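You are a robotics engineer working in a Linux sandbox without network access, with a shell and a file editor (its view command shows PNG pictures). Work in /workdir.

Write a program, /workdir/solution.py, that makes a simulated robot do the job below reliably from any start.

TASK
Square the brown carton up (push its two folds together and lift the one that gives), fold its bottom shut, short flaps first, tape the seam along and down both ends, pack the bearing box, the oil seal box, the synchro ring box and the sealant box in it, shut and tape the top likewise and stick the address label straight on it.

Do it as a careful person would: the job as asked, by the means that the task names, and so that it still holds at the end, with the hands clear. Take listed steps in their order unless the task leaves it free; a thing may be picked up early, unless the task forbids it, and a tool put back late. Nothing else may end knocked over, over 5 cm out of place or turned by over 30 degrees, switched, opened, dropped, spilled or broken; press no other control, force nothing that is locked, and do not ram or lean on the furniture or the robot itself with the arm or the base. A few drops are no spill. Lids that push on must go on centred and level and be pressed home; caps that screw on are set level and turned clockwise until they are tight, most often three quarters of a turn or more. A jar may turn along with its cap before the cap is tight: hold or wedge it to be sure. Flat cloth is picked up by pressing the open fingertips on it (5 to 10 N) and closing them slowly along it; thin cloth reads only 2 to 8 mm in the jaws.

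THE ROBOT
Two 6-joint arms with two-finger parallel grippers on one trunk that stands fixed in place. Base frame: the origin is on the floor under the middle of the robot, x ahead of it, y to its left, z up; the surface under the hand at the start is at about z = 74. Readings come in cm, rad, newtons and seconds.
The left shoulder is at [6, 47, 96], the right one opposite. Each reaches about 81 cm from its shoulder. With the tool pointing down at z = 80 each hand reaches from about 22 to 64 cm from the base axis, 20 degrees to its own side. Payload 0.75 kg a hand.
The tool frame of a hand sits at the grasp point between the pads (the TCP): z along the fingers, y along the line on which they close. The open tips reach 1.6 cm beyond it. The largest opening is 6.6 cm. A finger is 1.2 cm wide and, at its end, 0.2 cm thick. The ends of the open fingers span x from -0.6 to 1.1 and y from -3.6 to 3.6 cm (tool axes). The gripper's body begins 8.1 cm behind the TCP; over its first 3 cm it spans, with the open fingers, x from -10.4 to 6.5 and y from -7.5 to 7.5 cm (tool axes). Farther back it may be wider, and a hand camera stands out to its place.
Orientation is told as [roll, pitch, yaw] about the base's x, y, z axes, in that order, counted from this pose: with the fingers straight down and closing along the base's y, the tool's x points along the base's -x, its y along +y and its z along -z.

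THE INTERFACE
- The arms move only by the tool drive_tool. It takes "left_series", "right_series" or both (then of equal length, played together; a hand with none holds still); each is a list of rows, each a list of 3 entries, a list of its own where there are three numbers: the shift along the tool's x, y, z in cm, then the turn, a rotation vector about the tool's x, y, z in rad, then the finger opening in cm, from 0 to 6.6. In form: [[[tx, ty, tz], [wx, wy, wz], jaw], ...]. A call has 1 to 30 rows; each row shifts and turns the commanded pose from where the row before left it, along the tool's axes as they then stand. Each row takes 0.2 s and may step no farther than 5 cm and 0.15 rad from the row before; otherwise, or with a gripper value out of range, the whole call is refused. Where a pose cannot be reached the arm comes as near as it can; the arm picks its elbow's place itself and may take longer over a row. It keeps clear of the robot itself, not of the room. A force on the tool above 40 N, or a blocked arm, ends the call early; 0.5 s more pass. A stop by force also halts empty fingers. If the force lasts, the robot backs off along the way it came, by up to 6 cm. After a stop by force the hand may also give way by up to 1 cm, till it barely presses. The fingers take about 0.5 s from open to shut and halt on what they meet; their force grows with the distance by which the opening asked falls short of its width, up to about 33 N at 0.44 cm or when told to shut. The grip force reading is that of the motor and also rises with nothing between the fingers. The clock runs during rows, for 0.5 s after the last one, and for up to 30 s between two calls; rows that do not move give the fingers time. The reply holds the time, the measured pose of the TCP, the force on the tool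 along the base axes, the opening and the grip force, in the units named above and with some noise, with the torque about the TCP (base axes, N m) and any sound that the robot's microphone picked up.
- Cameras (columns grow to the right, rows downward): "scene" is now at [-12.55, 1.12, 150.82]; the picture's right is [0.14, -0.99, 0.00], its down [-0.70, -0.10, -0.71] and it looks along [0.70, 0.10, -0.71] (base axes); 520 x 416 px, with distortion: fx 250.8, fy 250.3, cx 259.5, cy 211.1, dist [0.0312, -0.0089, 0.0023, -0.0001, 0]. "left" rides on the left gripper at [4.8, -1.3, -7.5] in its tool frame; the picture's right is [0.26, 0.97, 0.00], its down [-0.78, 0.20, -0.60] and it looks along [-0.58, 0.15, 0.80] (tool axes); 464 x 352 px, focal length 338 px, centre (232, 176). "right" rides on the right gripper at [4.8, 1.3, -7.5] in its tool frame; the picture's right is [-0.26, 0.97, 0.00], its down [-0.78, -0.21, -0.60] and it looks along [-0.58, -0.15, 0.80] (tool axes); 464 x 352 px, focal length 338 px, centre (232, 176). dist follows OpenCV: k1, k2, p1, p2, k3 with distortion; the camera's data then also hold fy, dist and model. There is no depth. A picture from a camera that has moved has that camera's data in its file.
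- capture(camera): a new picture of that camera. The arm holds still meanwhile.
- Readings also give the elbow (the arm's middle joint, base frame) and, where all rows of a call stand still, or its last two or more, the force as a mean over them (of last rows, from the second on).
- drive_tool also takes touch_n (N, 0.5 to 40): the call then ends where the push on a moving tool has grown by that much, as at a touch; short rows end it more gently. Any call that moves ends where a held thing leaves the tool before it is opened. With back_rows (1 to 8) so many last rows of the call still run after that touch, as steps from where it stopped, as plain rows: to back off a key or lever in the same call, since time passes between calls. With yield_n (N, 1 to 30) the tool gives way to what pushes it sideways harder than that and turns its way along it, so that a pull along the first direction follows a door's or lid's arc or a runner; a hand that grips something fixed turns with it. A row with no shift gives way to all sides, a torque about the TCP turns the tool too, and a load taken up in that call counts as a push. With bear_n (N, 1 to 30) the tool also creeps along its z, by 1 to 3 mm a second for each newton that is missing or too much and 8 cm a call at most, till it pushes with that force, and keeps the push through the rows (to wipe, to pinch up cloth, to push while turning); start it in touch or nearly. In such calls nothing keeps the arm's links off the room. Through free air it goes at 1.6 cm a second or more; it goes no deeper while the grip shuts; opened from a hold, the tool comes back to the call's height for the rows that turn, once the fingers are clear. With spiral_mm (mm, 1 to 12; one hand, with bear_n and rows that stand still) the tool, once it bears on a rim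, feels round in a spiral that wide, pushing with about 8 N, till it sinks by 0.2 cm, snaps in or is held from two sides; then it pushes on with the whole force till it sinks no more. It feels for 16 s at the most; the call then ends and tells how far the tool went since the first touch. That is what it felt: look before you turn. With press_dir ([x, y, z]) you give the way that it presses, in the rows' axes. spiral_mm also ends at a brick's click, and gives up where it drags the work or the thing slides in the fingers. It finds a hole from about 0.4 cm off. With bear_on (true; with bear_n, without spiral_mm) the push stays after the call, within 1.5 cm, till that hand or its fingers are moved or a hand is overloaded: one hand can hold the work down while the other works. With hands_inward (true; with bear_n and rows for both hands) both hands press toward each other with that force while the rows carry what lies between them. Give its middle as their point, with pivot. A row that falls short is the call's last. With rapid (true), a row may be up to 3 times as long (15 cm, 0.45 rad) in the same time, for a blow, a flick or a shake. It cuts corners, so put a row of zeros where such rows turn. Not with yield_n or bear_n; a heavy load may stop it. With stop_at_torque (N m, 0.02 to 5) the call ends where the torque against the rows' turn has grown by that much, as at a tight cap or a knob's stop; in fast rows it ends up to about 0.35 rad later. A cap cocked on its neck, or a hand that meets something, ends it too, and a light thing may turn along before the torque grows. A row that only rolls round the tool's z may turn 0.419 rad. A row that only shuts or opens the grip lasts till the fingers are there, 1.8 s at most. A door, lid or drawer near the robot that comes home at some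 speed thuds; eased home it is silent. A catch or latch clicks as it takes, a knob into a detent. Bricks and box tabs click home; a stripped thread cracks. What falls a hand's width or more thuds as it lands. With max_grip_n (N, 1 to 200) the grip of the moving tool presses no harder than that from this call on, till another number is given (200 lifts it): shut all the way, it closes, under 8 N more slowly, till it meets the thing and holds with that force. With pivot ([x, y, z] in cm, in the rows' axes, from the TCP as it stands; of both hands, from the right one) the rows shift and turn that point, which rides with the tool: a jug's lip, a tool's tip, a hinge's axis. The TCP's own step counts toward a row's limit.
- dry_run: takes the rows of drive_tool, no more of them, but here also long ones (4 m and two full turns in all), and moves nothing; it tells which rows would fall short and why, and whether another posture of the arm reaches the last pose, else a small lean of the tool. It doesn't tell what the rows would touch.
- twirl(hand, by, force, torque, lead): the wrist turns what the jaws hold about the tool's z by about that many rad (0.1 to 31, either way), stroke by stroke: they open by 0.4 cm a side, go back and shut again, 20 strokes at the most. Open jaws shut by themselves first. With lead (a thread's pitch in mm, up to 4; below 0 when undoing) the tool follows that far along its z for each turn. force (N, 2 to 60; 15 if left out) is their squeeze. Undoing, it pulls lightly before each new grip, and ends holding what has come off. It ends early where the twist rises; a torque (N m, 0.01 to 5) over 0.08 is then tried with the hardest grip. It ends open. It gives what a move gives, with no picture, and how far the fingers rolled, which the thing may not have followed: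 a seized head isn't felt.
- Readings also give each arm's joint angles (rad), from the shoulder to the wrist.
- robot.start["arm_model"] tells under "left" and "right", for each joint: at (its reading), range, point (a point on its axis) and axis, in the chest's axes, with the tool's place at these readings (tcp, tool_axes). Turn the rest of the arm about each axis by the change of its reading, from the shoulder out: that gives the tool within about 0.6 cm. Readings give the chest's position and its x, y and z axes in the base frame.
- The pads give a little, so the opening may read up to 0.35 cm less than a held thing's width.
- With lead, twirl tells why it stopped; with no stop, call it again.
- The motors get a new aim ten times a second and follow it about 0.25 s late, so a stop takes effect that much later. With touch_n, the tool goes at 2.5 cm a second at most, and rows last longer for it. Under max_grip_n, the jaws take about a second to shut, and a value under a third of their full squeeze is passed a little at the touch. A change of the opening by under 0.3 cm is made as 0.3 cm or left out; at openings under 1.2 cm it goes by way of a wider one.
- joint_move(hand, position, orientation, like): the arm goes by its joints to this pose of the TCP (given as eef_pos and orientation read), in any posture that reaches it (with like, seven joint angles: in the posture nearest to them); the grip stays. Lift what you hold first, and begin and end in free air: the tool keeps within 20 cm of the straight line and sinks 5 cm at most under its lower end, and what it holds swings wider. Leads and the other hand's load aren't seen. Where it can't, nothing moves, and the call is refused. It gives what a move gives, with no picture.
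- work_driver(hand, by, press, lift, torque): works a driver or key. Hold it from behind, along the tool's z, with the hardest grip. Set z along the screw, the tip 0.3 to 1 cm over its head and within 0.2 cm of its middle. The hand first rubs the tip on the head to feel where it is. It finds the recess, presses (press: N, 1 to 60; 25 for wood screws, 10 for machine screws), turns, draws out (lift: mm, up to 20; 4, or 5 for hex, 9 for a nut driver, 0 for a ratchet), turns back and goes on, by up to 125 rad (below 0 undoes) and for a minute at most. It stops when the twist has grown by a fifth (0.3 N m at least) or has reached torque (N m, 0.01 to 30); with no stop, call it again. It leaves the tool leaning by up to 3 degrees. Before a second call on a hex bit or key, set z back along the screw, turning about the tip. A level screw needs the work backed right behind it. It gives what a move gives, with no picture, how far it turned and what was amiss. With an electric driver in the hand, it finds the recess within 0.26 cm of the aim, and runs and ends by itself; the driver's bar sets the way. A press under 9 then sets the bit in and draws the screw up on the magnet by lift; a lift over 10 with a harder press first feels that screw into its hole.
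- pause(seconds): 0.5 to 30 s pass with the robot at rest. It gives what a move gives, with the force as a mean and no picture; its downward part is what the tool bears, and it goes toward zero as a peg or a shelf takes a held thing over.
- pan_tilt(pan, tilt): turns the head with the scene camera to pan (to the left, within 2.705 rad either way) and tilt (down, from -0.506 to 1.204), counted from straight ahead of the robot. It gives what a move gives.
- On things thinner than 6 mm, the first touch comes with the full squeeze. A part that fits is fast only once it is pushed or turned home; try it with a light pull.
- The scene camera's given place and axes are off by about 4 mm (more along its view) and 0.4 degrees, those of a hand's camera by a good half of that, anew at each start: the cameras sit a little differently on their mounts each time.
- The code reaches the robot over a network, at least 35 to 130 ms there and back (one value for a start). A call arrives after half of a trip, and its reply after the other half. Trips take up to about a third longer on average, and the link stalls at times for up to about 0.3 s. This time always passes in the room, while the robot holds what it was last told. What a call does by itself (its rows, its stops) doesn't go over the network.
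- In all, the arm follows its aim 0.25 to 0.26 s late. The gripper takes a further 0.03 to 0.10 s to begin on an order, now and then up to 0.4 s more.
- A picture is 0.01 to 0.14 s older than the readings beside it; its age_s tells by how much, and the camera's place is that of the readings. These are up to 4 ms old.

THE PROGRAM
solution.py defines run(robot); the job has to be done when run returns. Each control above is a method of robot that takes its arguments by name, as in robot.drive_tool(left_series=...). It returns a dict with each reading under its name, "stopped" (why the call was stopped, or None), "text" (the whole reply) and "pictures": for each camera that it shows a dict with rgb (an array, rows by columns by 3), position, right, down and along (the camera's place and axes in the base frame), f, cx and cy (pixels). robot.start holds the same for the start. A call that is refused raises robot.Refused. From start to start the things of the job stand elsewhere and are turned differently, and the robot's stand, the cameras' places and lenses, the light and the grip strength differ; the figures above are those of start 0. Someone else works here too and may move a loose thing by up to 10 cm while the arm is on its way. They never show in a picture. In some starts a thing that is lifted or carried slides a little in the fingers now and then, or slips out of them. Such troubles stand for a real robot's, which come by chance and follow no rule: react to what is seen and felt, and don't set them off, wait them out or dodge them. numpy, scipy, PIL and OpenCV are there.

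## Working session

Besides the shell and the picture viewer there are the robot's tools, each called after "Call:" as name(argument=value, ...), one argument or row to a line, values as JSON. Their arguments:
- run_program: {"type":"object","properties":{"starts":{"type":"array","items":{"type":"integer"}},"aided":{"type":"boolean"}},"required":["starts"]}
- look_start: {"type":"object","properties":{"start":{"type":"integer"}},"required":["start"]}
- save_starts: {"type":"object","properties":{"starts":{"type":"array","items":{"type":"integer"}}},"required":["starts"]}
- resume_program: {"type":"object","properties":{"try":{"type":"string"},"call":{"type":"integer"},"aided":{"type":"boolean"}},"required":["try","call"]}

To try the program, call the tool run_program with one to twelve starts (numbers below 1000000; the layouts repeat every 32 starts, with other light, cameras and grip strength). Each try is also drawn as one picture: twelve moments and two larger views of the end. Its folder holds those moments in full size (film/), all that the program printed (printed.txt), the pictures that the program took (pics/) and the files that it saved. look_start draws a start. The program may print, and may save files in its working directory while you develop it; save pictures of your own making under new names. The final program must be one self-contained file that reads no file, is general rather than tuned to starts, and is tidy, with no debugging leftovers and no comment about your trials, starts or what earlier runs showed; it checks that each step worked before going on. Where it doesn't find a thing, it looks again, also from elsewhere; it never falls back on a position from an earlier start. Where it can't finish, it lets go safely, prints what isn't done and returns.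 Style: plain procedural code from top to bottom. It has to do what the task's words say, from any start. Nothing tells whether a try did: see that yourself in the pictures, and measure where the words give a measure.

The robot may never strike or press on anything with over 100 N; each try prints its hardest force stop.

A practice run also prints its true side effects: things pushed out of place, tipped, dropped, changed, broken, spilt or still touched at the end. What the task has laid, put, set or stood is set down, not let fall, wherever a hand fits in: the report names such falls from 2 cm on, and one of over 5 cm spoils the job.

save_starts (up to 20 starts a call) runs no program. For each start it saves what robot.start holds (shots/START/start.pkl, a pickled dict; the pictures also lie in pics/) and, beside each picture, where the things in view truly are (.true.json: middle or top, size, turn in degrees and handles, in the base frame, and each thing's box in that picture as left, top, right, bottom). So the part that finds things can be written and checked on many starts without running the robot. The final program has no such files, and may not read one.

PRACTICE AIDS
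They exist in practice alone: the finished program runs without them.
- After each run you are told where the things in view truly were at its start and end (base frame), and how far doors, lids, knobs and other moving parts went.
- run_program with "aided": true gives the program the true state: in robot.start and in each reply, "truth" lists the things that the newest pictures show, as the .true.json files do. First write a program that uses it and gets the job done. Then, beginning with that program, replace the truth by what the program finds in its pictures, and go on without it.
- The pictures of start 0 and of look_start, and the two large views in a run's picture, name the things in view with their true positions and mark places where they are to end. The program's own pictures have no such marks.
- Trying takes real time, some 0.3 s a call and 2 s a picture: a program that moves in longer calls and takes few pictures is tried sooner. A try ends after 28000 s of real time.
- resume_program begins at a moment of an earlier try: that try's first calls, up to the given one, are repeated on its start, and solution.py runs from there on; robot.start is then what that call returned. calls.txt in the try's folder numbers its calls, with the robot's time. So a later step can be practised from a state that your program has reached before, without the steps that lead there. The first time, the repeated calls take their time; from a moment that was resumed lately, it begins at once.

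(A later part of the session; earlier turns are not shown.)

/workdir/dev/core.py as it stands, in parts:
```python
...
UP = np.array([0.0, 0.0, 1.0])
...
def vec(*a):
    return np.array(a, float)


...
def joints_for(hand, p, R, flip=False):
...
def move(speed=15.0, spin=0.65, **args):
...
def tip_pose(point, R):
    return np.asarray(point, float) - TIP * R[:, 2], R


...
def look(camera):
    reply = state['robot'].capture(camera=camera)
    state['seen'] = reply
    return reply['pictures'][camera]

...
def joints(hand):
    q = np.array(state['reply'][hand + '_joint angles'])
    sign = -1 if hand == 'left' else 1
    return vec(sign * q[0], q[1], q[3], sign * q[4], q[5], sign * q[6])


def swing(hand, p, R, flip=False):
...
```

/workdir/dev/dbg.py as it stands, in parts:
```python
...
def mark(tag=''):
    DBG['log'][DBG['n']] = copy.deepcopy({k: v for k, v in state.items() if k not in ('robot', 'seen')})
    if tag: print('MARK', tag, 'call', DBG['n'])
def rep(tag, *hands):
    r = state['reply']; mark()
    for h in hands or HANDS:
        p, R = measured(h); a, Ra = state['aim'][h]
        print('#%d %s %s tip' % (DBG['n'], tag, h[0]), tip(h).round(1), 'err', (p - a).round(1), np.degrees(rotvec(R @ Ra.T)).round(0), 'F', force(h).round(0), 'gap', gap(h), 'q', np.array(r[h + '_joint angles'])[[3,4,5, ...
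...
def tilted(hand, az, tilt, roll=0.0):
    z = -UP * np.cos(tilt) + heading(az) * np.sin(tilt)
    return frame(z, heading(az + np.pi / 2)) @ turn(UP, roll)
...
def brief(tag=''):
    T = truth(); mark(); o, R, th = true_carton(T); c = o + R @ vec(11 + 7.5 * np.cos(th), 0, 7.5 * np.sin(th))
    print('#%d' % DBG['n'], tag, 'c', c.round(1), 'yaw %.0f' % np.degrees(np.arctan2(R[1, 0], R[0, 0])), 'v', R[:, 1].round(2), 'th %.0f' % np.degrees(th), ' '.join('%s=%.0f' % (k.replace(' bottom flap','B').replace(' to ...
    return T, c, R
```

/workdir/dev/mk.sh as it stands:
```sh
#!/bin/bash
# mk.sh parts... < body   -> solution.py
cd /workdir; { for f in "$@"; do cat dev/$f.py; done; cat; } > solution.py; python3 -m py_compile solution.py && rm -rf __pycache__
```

Call:
resume_program(
  try="031_start15",
  call=91,
  aided=true,
)

```text
start 15: the program ran to its end; ended at 127 s after 23 calls; force stops 4, the hardest at 40 N; side effects: sp carton back bottom is still touched; sp carton front bottom is still touched; picture: runs/032_start15/film.png
truly, at the start (base frame, cm): brown carton middle [42.5, -2.5, 74.2], turned -90.0 degrees; bearing box middle [33.5, 17.7, 76.0], turned -86.0 degrees; brown carton inside top [38.0, -2.5, 81.8], turned -90.0 degrees; oil seal box middle [33.8, 27.3, 75.9], turned -95.0 degrees; synchro ring box middle [47.5, 17.7, 76.4], turned -93.0 degrees; sealant box middle [47.0, 27.3, 76.3], turned 2.0 degrees; address label middle [63.4, 18.0, 81.5], turned -90.0 degrees; order board middle [42.0, 22.5, 74.4], turned -90.0 degrees; brown carton left bottom flap middle [34.0, 1.0, 74.8], turned to 0.0 degrees (shut 90.0, open 0.0); brown carton front bottom flap middle [33.6, -2.5, 74.2], turned to 0.0 degrees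 (shut 90.0, open 0.0); brown carton back bottom flap middle [33.6, -17.5, 75.1], turned to 0.0 degrees (shut 90.0, open 0.0); brown carton left wall middle [42.5, 1.0, 74.8], turned to 2.0 degrees (shut 90.0, open 0.0); brown carton back wall middle [42.5, -17.5, 75.1], turned to 178.0 degrees (shut 90.0, open 0.0); brown carton left top flap middle [51.0, 1.0, 74.8], turned to 0.0 degrees (shut 90.0, open 0.0); label feeder middle [66.0, 18.0, 77.7], turned -90.0 degrees; brown carton front top flap middle [51.4, -2.5, 74.2], turned to 0.0 degrees (shut 90.0, open 0.0)
truly, at the end (base frame, cm): brown carton middle [44.3, -7.4, 86.7], turned 178.0 degrees; bearing box middle [34.3, 18.4, 76.0], turned -82.0 degrees; brown carton inside top [44.0, -15.2, 90.9], turned 178.0 degrees; oil seal box middle [34.0, 27.9, 75.9], turned -91.0 degrees; synchro ring box middle [48.8, 20.3, 76.4], turned -85.0 degrees; sealant box middle [47.1, 28.8, 76.3], turned 6.0 degrees; address label middle [63.4, 18.0, 81.5], turned -90.0 degrees; brown carton front bottom flap middle [44.3, -8.0, 95.5], turned to 5.1 degrees (shut 90.0, open 0.0); brown carton back bottom flap middle [43.4, -22.8, 95.1], turned to 2.8 degrees (shut 90.0, open 0.0); brown carton left bottom flap middle [51.5, -15.5, 92.4], turned to 70.1 degrees (shut 90.0, open 0.0); brown carton right bottom flap middle [36.0, -15.0, 93.1], turned to 58.5 degrees (shut 90.0, open 0.0); brown carton back wall middle [43.4, -22.8, 86.3], turned to 91.0 degrees (shut 90.0, open 0.0); brown carton left wall middle [55.1, -15.6, 86.5], turned to 89.0 degrees (shut 90.0, open 0.0); brown carton right wall middle [32.7, -14.6, 86.5], turned to 89.0 degrees (shut 90.0, open 0.0); brown carton front top flap middle [44.3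, -7.1, 77.8], turned to -1.4 degrees (shut 90.0, open 0.0); brown carton left top flap middle [55.0, -15.4, 78.0], turned to 1.4 degrees (shut 90.0, open 0.0)
truly, parts that move: brown carton left bottom flap turns from 90 (shut) to 0 (open) degrees: 0 at the start, 0 to 133.7 on the way, 70.1 at the end; brown carton front bottom flap turns from 90 (shut) to 0 (open) degrees: 0 at the start, 0 to 6.2 on the way, 5.1 at the end; brown carton back bottom flap turns from 90 (shut) to 0 (open) degrees: 0 at the start, -0.7 to 6 on the way, 2.8 at the end; brown carton left wall turns from 90 (shut) to 0 (open) degrees: 2 at the start, 2 to 90.6 on the way, 89 at the end; brown carton back wall turns from 90 (shut) to 0 (open) degrees: 178 at the start, 89.4 to 178 on the way, 91 at the end; brown carton left top flap turns from 90 (shut) to 0 (open) degrees: 0 at the start, 0 to 1.4 on the way, 1.4 at the end; brown carton front top flap turns from 90 (shut) to 0 (open) degrees: 0 at the start, -8.6 to 7.2 on the way, -1.4 at the end; brown carton right bottom flap turns from 90 (shut) to 0 (open) degrees: -0 at the start, -0 to 112.8 on the way, 58.5 at the end
 1. -1.] F [-10.  -5.  19.] gap 0.0 q [ 2.   1.6  1.4 -2.3] 
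#101  c [ 42.2 -12.5  86.6] yaw -178 v [ 0.  0. -1.] th 89 backB=4 backT=-2 frontB=6 frontT=3 leftB=70 rightB=58 
#102 (5, 5) l tip [42.8 -9.4 99.3] err [0.8 1.  2.6] [-2. -3.  1.] F [-7. 11. 12.] gap 5.47 q [ 1.4  2.   0.8 -2.2] 
#102 (5, 5) r tip [ 42.6 -15.7  99.7] err [ 0.3 -0.4  2.9] [ 3.  1. -1.] F [-16. -11.  32.] gap 0.0 q [ 1.9  1.7  1.4 -2.3] 
#103  c [ 42.5 -12.   86.6] yaw 179 v [ 0.  0. -1.] th 90 backB=6 frontB=4 frontT=3 leftB=70 rightB=59 
#104 (5.5, 3) l tip [43.2 -9.6 99.5] err [0. 0. 0.] [0. 0. 0.] F [ 5. -5.  0.] gap 5.47 q [ 1.4  2.   0.8 -2.2] stopped in row 2 (right hand): the force on the tool passed its limit at 40 N (the readings are from
#104 (5.5, 3) r tip [ 42.6 -15.6  99.8] err [0. 0. 0.] [0. 0. 0.] F [-3. -0.  2.] gap 0.0 q [ 1.9  1.7  1.4 -2.3] stopped in row 2 (right hand): the force on the tool passed its limit at 40 N (the readings are from
#105  c [ 42.6 -11.9  86.6] yaw 178 v [-0. -0. -1.] th 90 backB=6 frontB=4 frontT=3 leftB=70 rightB=59 
#106 right down r tip [ 42.6 -15.   99.9] err [0. 0. 0.] [0. 0. 0.] F [-1. -1.  2.] gap 0.0 q [ 1.9  1.7  1.4 -2.4] stopped in row 7 (right hand): the force on the tool passed its limit at 40 N (the readings are from
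#107  c [ 42.6 -11.3  86.6] yaw 178 v [ 0. -0. -1.] th 91 backB=6 backT=-5 frontB=4 frontT=7 leftB=70 rightB=58 
#108 over l tip [ 45.2 -14.1  99. ] err [2.9 1.8 4.2] [-3. -3.  2.] F [-8. 20. 18.] gap 5.47 q [ 1.   1.6  0.6 -1.8] 
#109  c [ 43.6 -14.8  86.4] yaw 177 v [ 0.    0.02 -1.  ] th 89 backB=4 backT=19 frontB=6 frontT=-9 leftB=70 rightB=59 
#110 down l tip [ 45.3 -14.4  99.3] err [0. 0. 0.] [0. 0. 0.] F [ 1. -0.  2.] gap 5.47 q [ 1.   1.7  0.7 -1.9] stopped in row 4 (left hand): the force on the tool passed its limit at 40 N (the readings are from 
#111  c [ 43.8 -15.1  86.4] yaw 178 v [ 0.    0.03 -1.  ] th 89 backB=4 backT=18 frontB=6 frontT=-3 leftB=70 rightB=59 
#112 off l tip [ 45.4 -14.3  99.3] err [0. 0. 0.] [0. 0. 0.] F [0. 2. 1.] gap 5.51 q [ 1.   1.7  0.7 -1.9] stopped in row 6 (right hand): the force on the tool passed its limit at 40 N (the readings are from
#112 off r tip [ 44.3 -17.4 100.1] err [0. 0. 0.] [0. 0. 0.] F [-2. -2.  2.] gap 0.0 q [ 1.9  1.7  1.4 -2.4] stopped in row 6 (right hand): the force on the tool passed its limit at 40 N (the readings are from
#113  c [ 43.9 -15.1  86.5] yaw 178 v [ 0.    0.03 -1.  ] th 89 backB=3 backT=18 frontB=5 leftB=70 rightB=58 
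MARK held call 114
```

```bash
cd /workdir
dev/mk.sh core dbg <<'EOF'
FROM=(31,91)
def main(robot):
    T,c,R=brief(); u=R[:,0]; o=-u
    H=c+11*o+4.68*UP; Rh=tilted('right',np.arctan2(o[1],o[0]),0.45,np.pi/2)
    P=lambda a,b: tip_pose(H-a*o+b*UP,Rh)
    for dwell in (0,0,5,25):
        move(right=[P(3.6,6),P(3.2,0),P(2.6,-3.6)],speed=8); rep('deep','right'); brief()
        if dwell: robot.pause(seconds=dwell)
        move(right=[P(3.2,0),P(3.6,7)],speed=8); brief('after %d'%dwell)
    robot.pause(seconds=20); brief('later')
EOF
```

```text
(no output)
```

Call:
resume_program(
  try="031_start15",
  call=91,
  aided=true,
)

```text
start 15: the program ran to its end; ended at 174 s after 21 calls; force stops 0; side effects: none; picture: runs/033_start15/film.png
truly, at the start (base frame, cm): brown carton middle [42.5, -2.5, 74.2], turned -90.0 degrees; bearing box middle [33.5, 17.7, 76.0], turned -86.0 degrees; brown carton inside top [38.0, -2.5, 81.8], turned -90.0 degrees; oil seal box middle [33.8, 27.3, 75.9], turned -95.0 degrees; synchro ring box middle [47.5, 17.7, 76.4], turned -93.0 degrees; sealant box middle [47.0, 27.3, 76.3], turned 2.0 degrees; address label middle [63.4, 18.0, 81.5], turned -90.0 degrees; order board middle [42.0, 22.5, 74.4], turned -90.0 degrees; brown carton left bottom flap middle [34.0, 1.0, 74.8], turned to 0.0 degrees (shut 90.0, open 0.0); brown carton front bottom flap middle [33.6, -2.5, 74.2], turned to 0.0 degrees (shut 90.0, open 0.0); brown carton back bottom flap middle [33.6, -17.5, 75.1], turned to 0.0 degrees (shut 90.0, open 0.0); brown carton left wall middle [42.5, 1.0, 74.8], turned to 2.0 degrees (shut 90.0, open 0.0); brown carton back wall middle [42.5, -17.5, 75.1], turned to 178.0 degrees (shut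 90.0, open 0.0); brown carton left top flap middle [51.0, 1.0, 74.8], turned to 0.0 degrees (shut 90.0, open 0.0); label feeder middle [66.0, 18.0, 77.7], turned -90.0 degrees; brown carton front top flap middle [51.4, -2.5, 74.2], turned to 0.0 degrees (shut 90.0, open 0.0)
truly, at the end (base frame, cm): brown carton middle [43.2, -5.6, 86.6], turned -178.0 degrees; bearing box middle [34.3, 18.4, 76.0], turned -82.0 degrees; brown carton inside top [43.4, -13.3, 91.1], turned -178.0 degrees; oil seal box middle [34.0, 27.9, 75.9], turned -91.0 degrees; synchro ring box middle [48.8, 20.3, 76.4], turned -85.0 degrees; sealant box middle [47.1, 28.8, 76.3], turned 6.0 degrees; address label middle [63.4, 18.0, 81.5], turned -90.0 degrees; brown carton left bottom flap middle [50.6, -13.0, 92.4], turned to 73.6 degrees (shut 90.0, open 0.0); brown carton front bottom flap middle [43.2, -5.7, 95.5], turned to 1.0 degrees (shut 90.0, open 0.0); brown carton back bottom flap middle [43.1, -21.0, 95.5], turned to 0.1 degrees (shut 90.0, open 0.0); brown carton left wall middle [54.3, -13.0, 86.6], turned to 88.0 degrees (shut 90.0, open 0.0); brown carton right bottom flap middle [35.2, -13.6, 93.3], turned to 58.3 degrees (shut 90.0, open 0.0); brown carton back wall middle [43.1, -21.0, 86.6], turned to 92.0 degrees (shut 90.0, open 0.0); brown carton right wall middle [31.9, -13.6, 86.6], turned to 88.0 degrees (shut 90.0, open 0.0); brown carton left top flap middle [54.3, -13.0, 78.2], turned to -0.0 degrees (shut 90.0, open 0.0); brown carton back top flap middle [43.0, -20.9, 77.8], turned to 1.6 degrees (shut 90.0, open 0.0)
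truly, parts that move: brown carton left bottom flap turns from 90 (shut) to 0 (open) degrees: 0 at the start, 0 to 131.6 on the way, 73.6 at the end; brown carton front bottom flap turns from 90 (shut) to 0 (open) degrees: 0 at the start, 0 to 1.1 on the way, 1 at the end; brown carton back bottom flap turns from 90 (shut) to 0 (open) degrees: 0 at the start, 0 to 0.1 on the way, 0.1 at the end; brown carton left wall turns from 90 (shut) to 0 (open) degrees: 2 at the start, 2 to 88 on the way, 88 at the end; brown carton back wall turns from 90 (shut) to 0 (open) degrees: 178 at the start, 92 to 178 on the way, 92 at the end; brown carton left top flap turns from 90 (shut) to 0 (open) degrees: 0 at the start, 0 to 0 on the way, -0 at the end; brown carton front top flap turns from 90 (shut) to 0 (open) degrees: 0 at the start, 0 to 1.5 on the way, 0.4 at the end; brown carton right bottom flap turns from 90 (shut) to 0 (open) degrees: 58.4 at the start, 58.3 to 58.4 on the way, 58.3 at the end
#92  c [ 42.1 -12.9  86.6] yaw -178 v [ 0.  0. -1.] th 88 leftB=70 rightB=58 
#93 deep r tip [ 50.6 -12.3  89.4] err [0.1 0.2 1.7] [ 1. -1.  0.] F [1. 2. 8.] gap 0.0 q [ 1.4 -0.4  0.9  2.5] 
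#94  c [ 42.2 -12.9  86.6] yaw -177 v [ 0.  0. -1.] th 88 leftB=132 rightB=58 
#96 after 0 c [ 42.5 -13.   86.6] yaw -178 v [ 0.  0. -1.] th 88 leftB=78 rightB=58 
#97 deep r tip [ 50.5 -12.3  89.4] err [-0.   0.2  1.6] [ 1. -1.  0.] F [0. 2. 7.] gap 0.0 q [ 1.4 -0.4  0.9  2.5] 
#98  c [ 42.5 -13.   86.6] yaw -178 v [ 0.  0. -1.] th 88 leftB=128 rightB=58 
#100 after 0 c [ 42.6 -13.1  86.6] yaw -178 v [ 0.  0. -1.] th 88 leftB=73 rightB=58 
#101 deep r tip [ 50.6 -12.2  89.5] err [0.1 0.3 1.8] [ 1. -1.  0.] F [1. 2. 6.] gap 0.0 q [ 1.4 -0.4  0.9  2.5] 
#102  c [ 42.7 -13.1  86.6] yaw -178 v [ 0.  0. -1.] th 88 leftB=126 rightB=58 
#105 after 5 c [ 42.9 -13.2  86.6] yaw -178 v [ 0.  0. -1.] th 88 backT=2 leftB=74 rightB=58 
#106 deep r tip [ 50.6 -12.2  89.5] err [0.1 0.3 1.7] [ 1. -1.  0.] F [1. 1. 7.] gap 0.0 q [ 1.4 -0.4  0.9  2.5] 
#107  c [ 43.  -13.2  86.6] yaw -178 v [ 0.  0. -1.] th 88 leftB=124 rightB=58 
#110 after 25 c [ 43.1 -13.3  86.6] yaw -178 v [ 0.  0. -1.] th 88 backT=2 leftB=74 rightB=58 
#112 later c [ 43.1 -13.3  86.6] yaw -178 v [ 0.  0. -1.] th 88 backT=2 leftB=74 rightB=58
```

```bash
cd /workdir
dev/mk.sh core dbg <<'EOF'
FROM=(31,91)
def main(robot):
    T,c,R=brief(); f=-R[:,0]; n=np.cross(UP,f); az=np.arctan2(f[1],f[0])
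    Rh=tilted('right',az,0.5,np.pi/2); top=c+5.0*UP
    Hh=lambda b: tip_pose(top+6*f-2.5*n+b*UP-3.45*Rh[:,1],Rh)
    RL=tilted('left',az-np.pi/2,1.45); RR=tilted('right',az+np.pi/2,1.45); RL2=tilted('left',az-np.pi/2,1.3)
    L=lambda a,b,Rr=RL,x=6.5: tip_pose(top+(7.5-a)*n+b*UP+x*f,Rr)
    move(right=Hh(12)+(6.6,),left=L(-3,13)+(0,))
    move(right=Hh(4),left=L(2,10)); brief('ready')
    move(right=Hh(-1.3),speed=5); rep('hold','right'); brief()
    for a,b in ((2,7.5),(3.5,6.3),(5,5.3),(6.3,4.2),(7,3)):
        move(left=L(a,b),speed=5); rep(str((a,b)),'left'); brief()
    move(right=Hh(14),speed=8); brief('out')
    move(left=L(6,-0.5),speed=5); rep('down','left'); brief()
    move(left=[L(5,6),L(-3,12)],speed=8); brief('rel')
    mark('one')
EOF
```

```text
(no output)
```

Call:
resume_program(
  try="031_start15",
  call=91,
  aided=true,
)

```text
start 15: the program ran to its end; ended at 124 s after 22 calls; force stops 0; side effects: none; picture: runs/034_start15/film.png
truly, at the start (base frame, cm): brown carton middle [42.5, -2.5, 74.2], turned -90.0 degrees; bearing box middle [33.5, 17.7, 76.0], turned -86.0 degrees; brown carton inside top [38.0, -2.5, 81.8], turned -90.0 degrees; oil seal box middle [33.8, 27.3, 75.9], turned -95.0 degrees; synchro ring box middle [47.5, 17.7, 76.4], turned -93.0 degrees; sealant box middle [47.0, 27.3, 76.3], turned 2.0 degrees; address label middle [63.4, 18.0, 81.5], turned -90.0 degrees; order board middle [42.0, 22.5, 74.4], turned -90.0 degrees; brown carton left bottom flap middle [34.0, 1.0, 74.8], turned to 0.0 degrees (shut 90.0, open 0.0); brown carton front bottom flap middle [33.6, -2.5, 74.2], turned to 0.0 degrees (shut 90.0, open 0.0); brown carton back bottom flap middle [33.6, -17.5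, 75.1], turned to 0.0 degrees (shut 90.0, open 0.0); brown carton left wall middle [42.5, 1.0, 74.8], turned to 2.0 degrees (shut 90.0, open 0.0); brown carton back wall middle [42.5, -17.5, 75.1], turned to 178.0 degrees (shut 90.0, open 0.0); brown carton left top flap middle [51.0, 1.0, 74.8], turned to 0.0 degrees (shut 90.0, open 0.0); label feeder middle [66.0, 18.0, 77.7], turned -90.0 degrees; brown carton front top flap middle [51.4, -2.5, 74.2], turned to 0.0 degrees (shut 90.0, open 0.0)
truly, at the end (base frame, cm): brown carton middle [41.6, -4.3, 86.6], turned -177.0 degrees; bearing box middle [34.3, 18.4, 76.0], turned -82.0 degrees; brown carton inside top [42.0, -12.0, 91.1], turned -177.0 degrees; oil seal box middle [34.0, 27.9, 75.9], turned -91.0 degrees; synchro ring box middle [48.8, 20.3, 76.4], turned -85.0 degrees; sealant box middle [47.1, 28.8, 76.3], turned 6.0 degrees; address label middle [63.4, 18.0, 81.5], turned -90.0 degrees; brown carton back bottom flap middle [41.7, -19.7, 95.5], turned to -0.8 degrees (shut 90.0, open 0.0); brown carton front bottom flap middle [41.6, -5.1, 95.4], turned to 12.5 degrees (shut 90.0, open 0.0); brown carton left bottom flap middle [49.0, -11.5, 91.5], turned to 87.7 degrees (shut 90.0, open 0.0); brown carton right bottom flap middle [34.0, -12.5, 92.8], turned to 66.8 degrees (shut 90.0, open 0.0); brown carton back wall middle [41.7, -19.7, 86.6], turned to 92.6 degrees (shut 90.0, open 0.0); brown carton left wall middle [52.8, -11.5, 86.6], turned to 87.4 degrees (shut 90.0, open 0.0); brown carton right wall middle [30.5, -12.5, 86.6], turned to 87.4 degrees (shut 90.0, open 0.0); brown carton back top flap middle [41.7, -19.7, 77.8], turned to -0.4 degrees (shut 90.0, open 0.0); brown carton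 left top flap middle [52.8, -11.5, 78.2], turned to -0.0 degrees (shut 90.0, open 0.0)
truly, parts that move: brown carton left bottom flap turns from 90 (shut) to 0 (open) degrees: 0 at the start, 0 to 90.5 on the way, 87.7 at the end; brown carton front bottom flap turns from 90 (shut) to 0 (open) degrees: 0 at the start, 0 to 30.9 on the way, 12.5 at the end; brown carton back bottom flap turns from 90 (shut) to 0 (open) degrees: 0 at the start, -0.8 to 0.1 on the way, -0.8 at the end; brown carton left wall turns from 90 (shut) to 0 (open) degrees: 2 at the start, 2 to 87.7 on the way, 87.4 at the end; brown carton back wall turns from 90 (shut) to 0 (open) degrees: 178 at the start, 92.3 to 178 on the way, 92.6 at the end; brown carton left top flap turns from 90 (shut) to 0 (open) degrees: 0 at the start, 0 to 0 on the way, -0 at the end; brown carton front top flap turns from 90 (shut) to 0 (open) degrees: 0 at the start, -2.6 to 1.7 on the way, 1.7 at the end; brown carton right bottom flap turns from 90 (shut) to 0 (open) degrees: 58.4 at the start, 58.4 to 80.1 on the way, 66.8 at the end
#92  c [ 42.1 -12.9  86.6] yaw -178 v [ 0.  0. -1.] th 88 leftB=70 rightB=58 
#95 ready c [ 42.1 -12.9  86.6] yaw -178 v [ 0.  0. -1.] th 88 leftB=70 rightB=58 
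#96 hold r tip [ 45.8 -15.2  90.2] err [0.6 0.  1.5] [ 1. -2. -1.] F [2. 2. 8.] gap 6.55 q [ 1.7 -0.5  0.8  2.7] 
#97  c [ 41.3 -12.9  86.6] yaw -178 v [ 0.  0. -1.] th 88 leftB=89 rightB=78 
#98 (2, 7.5) l tip [ 48.3  -6.9 100.1] err [-0.1  0.2  1. ] [ 0. -1. -0.] F [-0.  0.  3.] gap 0.0 q [ 1.2  1.7  0.9 -2. ] 
#99  c [ 41.3 -12.9  86.6] yaw -178 v [ 0.  0. -1.] th 88 leftB=90 rightB=78 
#100 (3.5, 6.3) l tip [48.4 -8.1 98.9] err [-0.1  0.5  1. ] [-0. -0. -0.] F [-9.  9.  4.] gap 0.0 q [ 1.2  1.7  0.9 -2. ] 
#101  c [ 41.3 -13.   86.6] yaw -178 v [ 0.  0. -1.] th 88 frontB=6 leftB=90 rightB=78 
#102 (5, 5.3) l tip [48.8 -9.6 98.8] err [0.3 0.5 1.8] [-1. -1. -0.] F [-8. 10.  7.] gap 0.0 q [ 1.1  1.7  0.8 -2. ] 
#103  c [ 41.6 -13.2  86.6] yaw -179 v [-0.  0. -1.] th 87 backT=4 frontB=14 leftB=90 rightB=78 
#104 (6.3, 4.2) l tip [ 48.8 -10.9  98.4] err [0.3 0.5 2.5] [-1. -1.  0.] F [-7.  8. 10.] gap 0.0 q [ 1.   1.8  0.8 -2. ] 
#105  c [ 41.6 -13.2  86.6] yaw -179 v [-0.  0. -1.] th 87 backT=4 frontB=23 leftB=90 rightB=78 
#106 (7, 3) l tip [ 49.  -11.6  98.2] err [0.4 0.5 3.5] [-2. -2. -0.] F [-7. 10. 14.] gap 0.0 q [ 1.   1.8  0.8 -2. ] 
#107  c [ 41.7 -13.4  86.6] yaw -180 v [-0. -0. -1.] th 87 backT=6 frontB=27 leftB=90 rightB=79 
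#109 out c [ 41.6 -13.4  86.6] yaw -180 v [-0.  0. -1.] th 87 frontB=28 frontT=-3 leftB=90 rightB=79 
#110 down l tip [ 48.9 -11.4  98. ] err [ 0.3 -0.3  6.7] [-5. -3. -0.] F [ 6. -5. 24.] gap 0.0 q [ 1.   1.9  0.8 -2.1] 
#111  c [ 41.6 -12.9  86.6] yaw -180 v [-0.  0. -1.] th 87 frontB=31 frontT=2 leftB=90 rightB=80 
#113 rel c [ 41.7 -12.   86.6] yaw -177 v [ 0.  0. -1.] th 87 frontB=12 leftB=88 rightB=67 
MARK one call 113
```

```bash
cd /workdir
dev/mk.sh core dbg <<'EOF'
FROM=(31,91)
def main(robot):
    T,c,R=brief(); f=-R[:,0]; n=np.cross(UP,f); az=np.arctan2(f[1],f[0])
    Rh=tilted('right',az,0.62,np.pi/2); top=c+5.0*UP
    Hh=lambda b,x=5.7: tip_pose(top+x*f-3*n+b*UP-3.45*Rh[:,1],Rh)
    RL=tilted('left',az-np.pi/2,1.45); RR=tilted('right',az+np.pi/2,1.45); RL2=tilted('left',az-np.pi/2,1.3)
    L=lambda a,b,Rr=RL,x=6.5: tip_pose(top+(7.5-a)*n+b*UP+x*f,Rr)
    move(right=Hh(12)+(6.6,),left=L(-3,13)+(0,))
    move(right=Hh(4),left=L(2,10)); brief('ready')
    move(right=Hh(-1.8,5),speed=5); rep('hold','right'); brief()
    move(left=[L(*k) for k in ((1.8,7.5),(3.5,6.3),(5,5.3))],speed=5); rep('l','left'); brief()
    for a,b in ((6.3,4.2),(7,3)):
        move(left=L(a,b),speed=5); rep(str((a,b)),'left'); brief()
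    move(right=Hh(14),speed=8); brief('out')
    move(left=L(6,-0.5),speed=5); rep('down','left'); brief()
    move(left=[L(5,6),L(-3,12)],speed=8); brief('rel')
    mark('one')
EOF
```

```text
(no output)
```

Call:
resume_program(
  try="031_start15",
  call=91,
  aided=true,
)

```text
start 15: the program ran to its end; ended at 123 s after 18 calls; force stops 0; side effects: none; picture: runs/035_start15/film.png
truly, at the start (base frame, cm): brown carton middle [42.5, -2.5, 74.2], turned -90.0 degrees; bearing box middle [33.5, 17.7, 76.0], turned -86.0 degrees; brown carton inside top [38.0, -2.5, 81.8], turned -90.0 degrees; oil seal box middle [33.8, 27.3, 75.9], turned -95.0 degrees; synchro ring box middle [47.5, 17.7, 76.4], turned -93.0 degrees; sealant box middle [47.0, 27.3, 76.3], turned 2.0 degrees; address label middle [63.4, 18.0, 81.5], turned -90.0 degrees; order board middle [42.0, 22.5, 74.4], turned -90.0 degrees; brown carton left bottom flap middle [34.0, 1.0, 74.8], turned to 0.0 degrees (shut 90.0, open 0.0); brown carton front bottom flap middle [33.6, -2.5, 74.2], turned to 0.0 degrees (shut 90.0, open 0.0); brown carton back bottom flap middle [33.6, -17.5, 75.1], turned to 0.0 degrees (shut 90.0, open 0.0); brown carton left wall middle [42.5, 1.0, 74.8], turned to 2.0 degrees (shut 90.0, open 0.0); brown carton back wall middle [42.5, -17.5, 75.1], turned to 178.0 degrees (shut 90.0, open 0.0); brown carton left top flap middle [51.0, 1.0, 74.8], turned to 0.0 degrees (shut 90.0, open 0.0); label feeder middle [66.0, 18.0, 77.7], turned -90.0 degrees; brown carton front top flap middle [51.4, -2.5, 74.2], turned to 0.0 degrees (shut 90.0, open 0.0)
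truly, at the end (base frame, cm): brown carton middle [40.6, -6.3, 86.6], turned -177.0 degrees; bearing box middle [34.3, 18.4, 76.0], turned -82.0 degrees; brown carton inside top [41.0, -13.9, 91.1], turned -177.0 degrees; oil seal box middle [34.0, 27.9, 75.9], turned -91.0 degrees; synchro ring box middle [48.8, 20.3, 76.4], turned -85.0 degrees; sealant box middle [47.1, 28.8, 76.3], turned 6.0 degrees; address label middle [63.4, 18.0, 81.5], turned -90.0 degrees; brown carton back bottom flap middle [40.8, -21.6, 95.5], turned to 1.1 degrees (shut 90.0, open 0.0); brown carton front bottom flap middle [40.7, -8.6, 94.7], turned to 38.4 degrees (shut 90.0, open 0.0); brown carton left bottom flap middle [48.0, -13.4, 91.4], turned to 88.4 degrees (shut 90.0, open 0.0); brown carton right bottom flap middle [33.3, -14.5, 91.8], turned to 82.8 degrees (shut 90.0, open 0.0); brown carton back wall middle [40.8, -21.6, 86.6], turned to 92.5 degrees (shut 90.0, open 0.0); brown carton left wall middle [51.9, -13.3, 86.6], turned to 87.5 degrees (shut 90.0, open 0.0); brown carton right wall middle [29.5, -14.6, 86.6], turned to 87.5 degrees (shut 90.0, open 0.0); brown carton back top flap middle [40.8, -21.6, 77.8], turned to 0.7 degrees (shut 90.0, open 0.0); brown carton left top flap middle [51.9, -13.3, 78.2], turned to -0.0 degrees (shut 90.0, open 0.0)
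truly, parts that move: brown carton left bottom flap turns from 90 (shut) to 0 (open) degrees: 0 at the start, 0 to 91.4 on the way, 88.4 at the end; brown carton front bottom flap turns from 90 (shut) to 0 (open) degrees: 0 at the start, 0 to 80.7 on the way, 38.4 at the end; brown carton back bottom flap turns from 90 (shut) to 0 (open) degrees: 0 at the start, -4.4 to 1.1 on the way, 1.1 at the end; brown carton left wall turns from 90 (shut) to 0 (open) degrees: 2 at the start, 2 to 88.4 on the way, 87.5 at the end; brown carton back wall turns from 90 (shut) to 0 (open) degrees: 178 at the start, 91.6 to 178 on the way, 92.5 at the end; brown carton left top flap turns from 90 (shut) to 0 (open) degrees: 0 at the start, 0 to 0 on the way, -0 at the end; brown carton front top flap turns from 90 (shut) to 0 (open) degrees: 0 at the start, 0 to 11.5 on the way, 11.5 at the end; brown carton right bottom flap turns from 90 (shut) to 0 (open) degrees: 58.4 at the start, 58.4 to 94 on the way, 82.8 at the end
#92  c [ 42.1 -12.9  86.6] yaw -178 v [ 0.  0. -1.] th 88 leftB=70 rightB=58 
#95 ready c [ 42.1 -12.9  86.6] yaw -178 v [ 0.  0. -1.] th 88 leftB=70 rightB=58 
#96 hold r tip [ 45.2 -15.6  90. ] err [0.7 0.2 2.1] [ 1. -2.  0.] F [ 2.  3. 14.] gap 6.59 q [ 1.8 -0.8  0.7  2.9] 
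#97  c [ 40.7 -13.   86.6] yaw -178 v [ 0.  0. -1.] th 88 backB=-4 leftB=86 rightB=92 
#98 l l tip [48.6 -9.7 98.7] err [0.1 0.4 1.8] [-1. -1. -0.] F [-9. 10.  6.] gap 0.0 q [ 1.1  1.7  0.8 -2. ] 
#99  c [ 40.8 -13.6  86.6] yaw -178 v [ 0.  0. -1.] th 88 backB=-4 backT=5 frontB=13 leftB=91 rightB=94 
#100 (6.3, 4.2) l tip [ 48.7 -11.   98.4] err [0.1 0.4 2.6] [-1. -1. -0.] F [-7.  7. 11.] gap 0.0 q [ 1.   1.8  0.8 -2. ] 
#101  c [ 40.9 -13.7  86.6] yaw -178 v [ 0. -0. -1.] th 87 backB=-4 backT=5 frontB=22 leftB=91 rightB=94 
#102 (7, 3) l tip [ 48.7 -12.   97.9] err [0.1 0.1 3.2] [-2. -2. -0.] F [-5.  6. 12.] gap 0.0 q [ 1.   1.8  0.8 -2. ] 
#103  c [ 40.9 -13.7  86.6] yaw -178 v [ 0. -0. -1.] th 87 backB=-4 backT=5 frontB=31 leftB=91 rightB=94 
#105 out c [ 40.7 -13.5  86.6] yaw -178 v [ 0.  0. -1.] th 87 frontB=34 leftB=88 rightB=82 
#106 down l tip [ 48.4 -11.4  93.3] err [-0.1 -0.3  2.2] [-1. -1. -0.] F [ 3. -3.  7.] gap 0.0 q [ 1.   1.8  0.8 -2.1] 
#107  c [ 40.6 -10.4  87.3] yaw -178 v [ 0.   -0.13 -0.99] th 87 backB=-2 frontB=81 leftB=90 rightB=89 
#109 rel c [ 40.7 -13.9  86.6] yaw -177 v [ 0.  0. -1.] th 88 frontB=38 leftB=88 rightB=83 
MARK one call 109
```

```bash
cd /workdir
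dev/mk.sh core dbg <<'EOF'
FROM=(35,109)
def main(robot):
    T,c,R=brief(); f=-R[:,0]; n=np.cross(UP,f); az=np.arctan2(f[1],f[0]); top=c+5.05*UP
    RL=tilted('left',az-np.pi/2,1.0); RR=tilted('right',az+np.pi/2,0.8)
    def arc(s,al,r,x=0): 
        al=np.radians(al); return top+x*f+s*n*(7.5-r*np.sin(al)+.35*np.cos(al))+UP*(r*np.cos(al)+.35*np.sin(al))
    L=lambda al,r=5.2: tip_pose(arc(1,al,r)+.5*UP*0,RL)
    Q=lambda al,r=5.2: tip_pose(arc(-1,al,r),RR)
    print(joints('right'),joints_for('right',*Q(0)),joints_for('right',*Q(0),True))
    move(right=(vec(42,-28,110),None,0)); swing('right',*tip_pose(arc(-1,-40,11),RR))
    move(left=L(5,8)+(4.5,),right=Q(-25,6))
    move(left=[L(20,5.6),L(40,5.0),L(60,4.8),L(80,5),L(110,5.4)],speed=5); rep('left down','left'); brief()
    move(right=[Q(-5,5.3),Q(20,4.9),Q(45,4.6)],speed=5); rep('r45','right'); brief()
    move(right=[Q(70,4.7),Q(90,5),Q(112,5.4)],speed=5); rep('right down','right'); brief()
    P=lambda y,z: tip_pose(top+y*n+z*UP,RL)
    move(left=[P(2.3,1.4),P(-2.5,1.4)],speed=5); rep('over','left'); brief()
    move(left=P(-2.2,-1.5),speed=5); rep('press','left'); brief()
    move(right=[Q(70,5.2),Q(0,10)],speed=8); brief('held'); look('right')
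    mark('held')
EOF
```

```text
(no output)
```

Call:
resume_program(
  try="035_start15",
  call=109,
  aided=true,
)

```text
start 15: the program ran to its end; ended at 144 s after 17 calls; force stops 0; side effects: sp carton back bottom is still touched; sp carton front bottom is still touched; picture: runs/036_start15/film.png
truly, at the start (base frame, cm): brown carton middle [42.5, -2.5, 74.2], turned -90.0 degrees; bearing box middle [33.5, 17.7, 76.0], turned -86.0 degrees; brown carton inside top [38.0, -2.5, 81.8], turned -90.0 degrees; oil seal box middle [33.8, 27.3, 75.9], turned -95.0 degrees; synchro ring box middle [47.5, 17.7, 76.4], turned -93.0 degrees; sealant box middle [47.0, 27.3, 76.3], turned 2.0 degrees; address label middle [63.4, 18.0, 81.5], turned -90.0 degrees; order board middle [42.0, 22.5, 74.4], turned -90.0 degrees; brown carton left bottom flap middle [34.0, 1.0, 74.8], turned to 0.0 degrees (shut 90.0, open 0.0); brown carton front bottom flap middle [33.6, -2.5, 74.2], turned to 0.0 degrees (shut 90.0, open 0.0); brown carton back bottom flap middle [33.6, -17.5, 75.1], turned to 0.0 degrees (shut 90.0, open 0.0); brown carton left wall middle [42.5, 1.0, 74.8], turned to 2.0 degrees (shut 90.0, open 0.0); brown carton back wall middle [42.5, -17.5, 75.1], turned to 178.0 degrees (shut 90.0, open 0.0); brown carton left top flap middle [51.0, 1.0, 74.8], turned to 0.0 degrees (shut 90.0, open 0.0); label feeder middle [66.0, 18.0, 77.7], turned -90.0 degrees; brown carton front top flap middle [51.4, -2.5, 74.2], turned to 0.0 degrees (shut 90.0, open 0.0)
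truly, at the end (base frame, cm): brown carton middle [41.6, -0.7, 86.6], turned 175.0 degrees; bearing box middle [34.3, 18.4, 76.0], turned -82.0 degrees; oil seal box middle [34.0, 27.9, 75.9], turned -91.0 degrees; synchro ring box middle [48.8, 20.3, 76.4], turned -85.0 degrees; sealant box middle [47.1, 28.8, 76.3], turned 6.0 degrees; address label middle [63.4, 18.0, 81.5], turned -90.0 degrees; brown carton back bottom flap middle [40.7, -16.1, 95.5], turned to -0.7 degrees (shut 90.0, open 0.0); brown carton back wall middle [40.7, -16.0, 86.6], turned to 88.2 degrees (shut 90.0, open 0.0); brown carton left bottom flap middle [48.4, -9.1, 91.4], turned to 89.0 degrees (shut 90.0, open 0.0); brown carton front bottom flap middle [41.2, -4.4, 92.2], turned to 82.9 degrees (shut 90.0, open 0.0); brown carton right bottom flap middle [33.8, -7.6, 91.4], turned to 89.5 degrees (shut 90.0, open 0.0); brown carton right wall middle [30.0, -7.4, 86.6], turned to 91.8 degrees (shut 90.0, open 0.0); brown carton back top flap middle [40.7, -16.0, 77.8], turned to 0.5 degrees (shut 90.0, open 0.0); brown carton left top flap middle [52.2, -9.3, 78.2], turned to 0.5 degrees (shut 90.0, open 0.0); brown carton right top flap middle [29.9, -7.4, 78.2], turned to -0.5 degrees (shut 90.0, open 0.0); red tape gun middle [44.9, -40.4, 76.9], turned 0.0 degrees
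truly, parts that move: brown carton left bottom flap turns from 90 (shut) to 0 (open) degrees: 0 at the start, 0 to 91.4 on the way, 89 at the end; brown carton front bottom flap turns from 90 (shut) to 0 (open) degrees: 0 at the start, 0 to 90.2 on the way, 82.9 at the end; brown carton back bottom flap turns from 90 (shut) to 0 (open) degrees: 0 at the start, -4.4 to 3.1 on the way, -0.7 at the end; brown carton left wall turns from 90 (shut) to 0 (open) degrees: 2 at the start, 2 to 92.1 on the way, 91.8 at the end; brown carton back wall turns from 90 (shut) to 0 (open) degrees: 178 at the start, 87.9 to 178 on the way, 88.2 at the end; brown carton left top flap turns from 90 (shut) to 0 (open) degrees: 0 at the start, 0 to 0.5 on the way, 0.5 at the end; brown carton front top flap turns from 90 (shut) to 0 (open) degrees: 0 at the start, -3.5 to 11.5 on the way, 10.6 at the end; brown carton right bottom flap turns from 90 (shut) to 0 (open) degrees: 58.4 at the start, 58.4 to 94 on the way, 89.5 at the end
#110  c [ 40.7 -13.9  86.6] yaw -177 v [ 0.  0. -1.] th 88 frontB=38 leftB=88 rightB=83 
[ 0.86  0.17  1.53 -0.52  1.06  2.55] [ 0.26  0.15  1.87  0.89  1.12 -1.77 40.6 ] [ 0.26  0.15  1.87 -2.25 -1.12  1.37 40.6 ]
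#114 left down l tip [ 40.9 -11.7  93.1] err [0.3 0.  2.9] [-2. -2. -0.] F [-3.  5. 12.] gap 4.5 q [ 1.2  1.1  0.6 -1.4] 
#115  c [ 41.  -15.9  86.6] yaw -178 v [ 0.  0. -1.] th 87 frontB=58 frontT=-4 leftB=89 rightB=86 
#116 r45 r tip [ 40.9 -19.2  94.4] err [-0.  -0.8 -0.8] [-1.  1. -1.] F [-6. -5.  1.] gap 0.0 q [ 1.9  0.9  1.  -1.8] 
#117  c [ 40.9 -12.3  87.3] yaw -178 v [ 0.01 -0.14 -0.99] th 87 backB=3 frontB=90 leftB=90 rightB=90 
#118 right down r tip [ 40.9 -16.6  89.8] err [ 0.1 -0.3 -0.1] [-0.  0. -0.] F [ 3. -1.  3.] gap 0.0 q [ 1.9  1.   0.9 -1.9] 
#119  c [41.4 -8.5 86.6] yaw 175 v [ 0. -0. -1.] th 92 frontB=88 leftB=90 rightB=90 
#120 over l tip [ 41.2 -15.9  93.7] err [0.3 0.5 0.7] [ 0. -1.  0.] F [-9. 11.  1.] gap 4.54 q [ 0.9  0.8  0.7 -1.1] 
#121  c [41.2 -8.3 86.6] yaw 175 v [ 0.  0. -1.] th 92 frontB=62 leftB=87 rightB=89 
#122 press l tip [ 41. -16.  92.] err [0.2 0.1 1.8] [-1. -1. -0.] F [ 3. -2.  7.] gap 4.54 q [ 0.9  0.9  0.6 -1.2] 
#123  c [41.1 -8.3 86.6] yaw 175 v [ 0.  0. -1.] th 92 frontB=82 leftB=89 rightB=89 
#125 held c [41.1 -8.3 86.6] yaw 175 v [ 0.  0. -1.] th 92 frontB=83 leftB=89 rightB=90 
MARK held call 126
```

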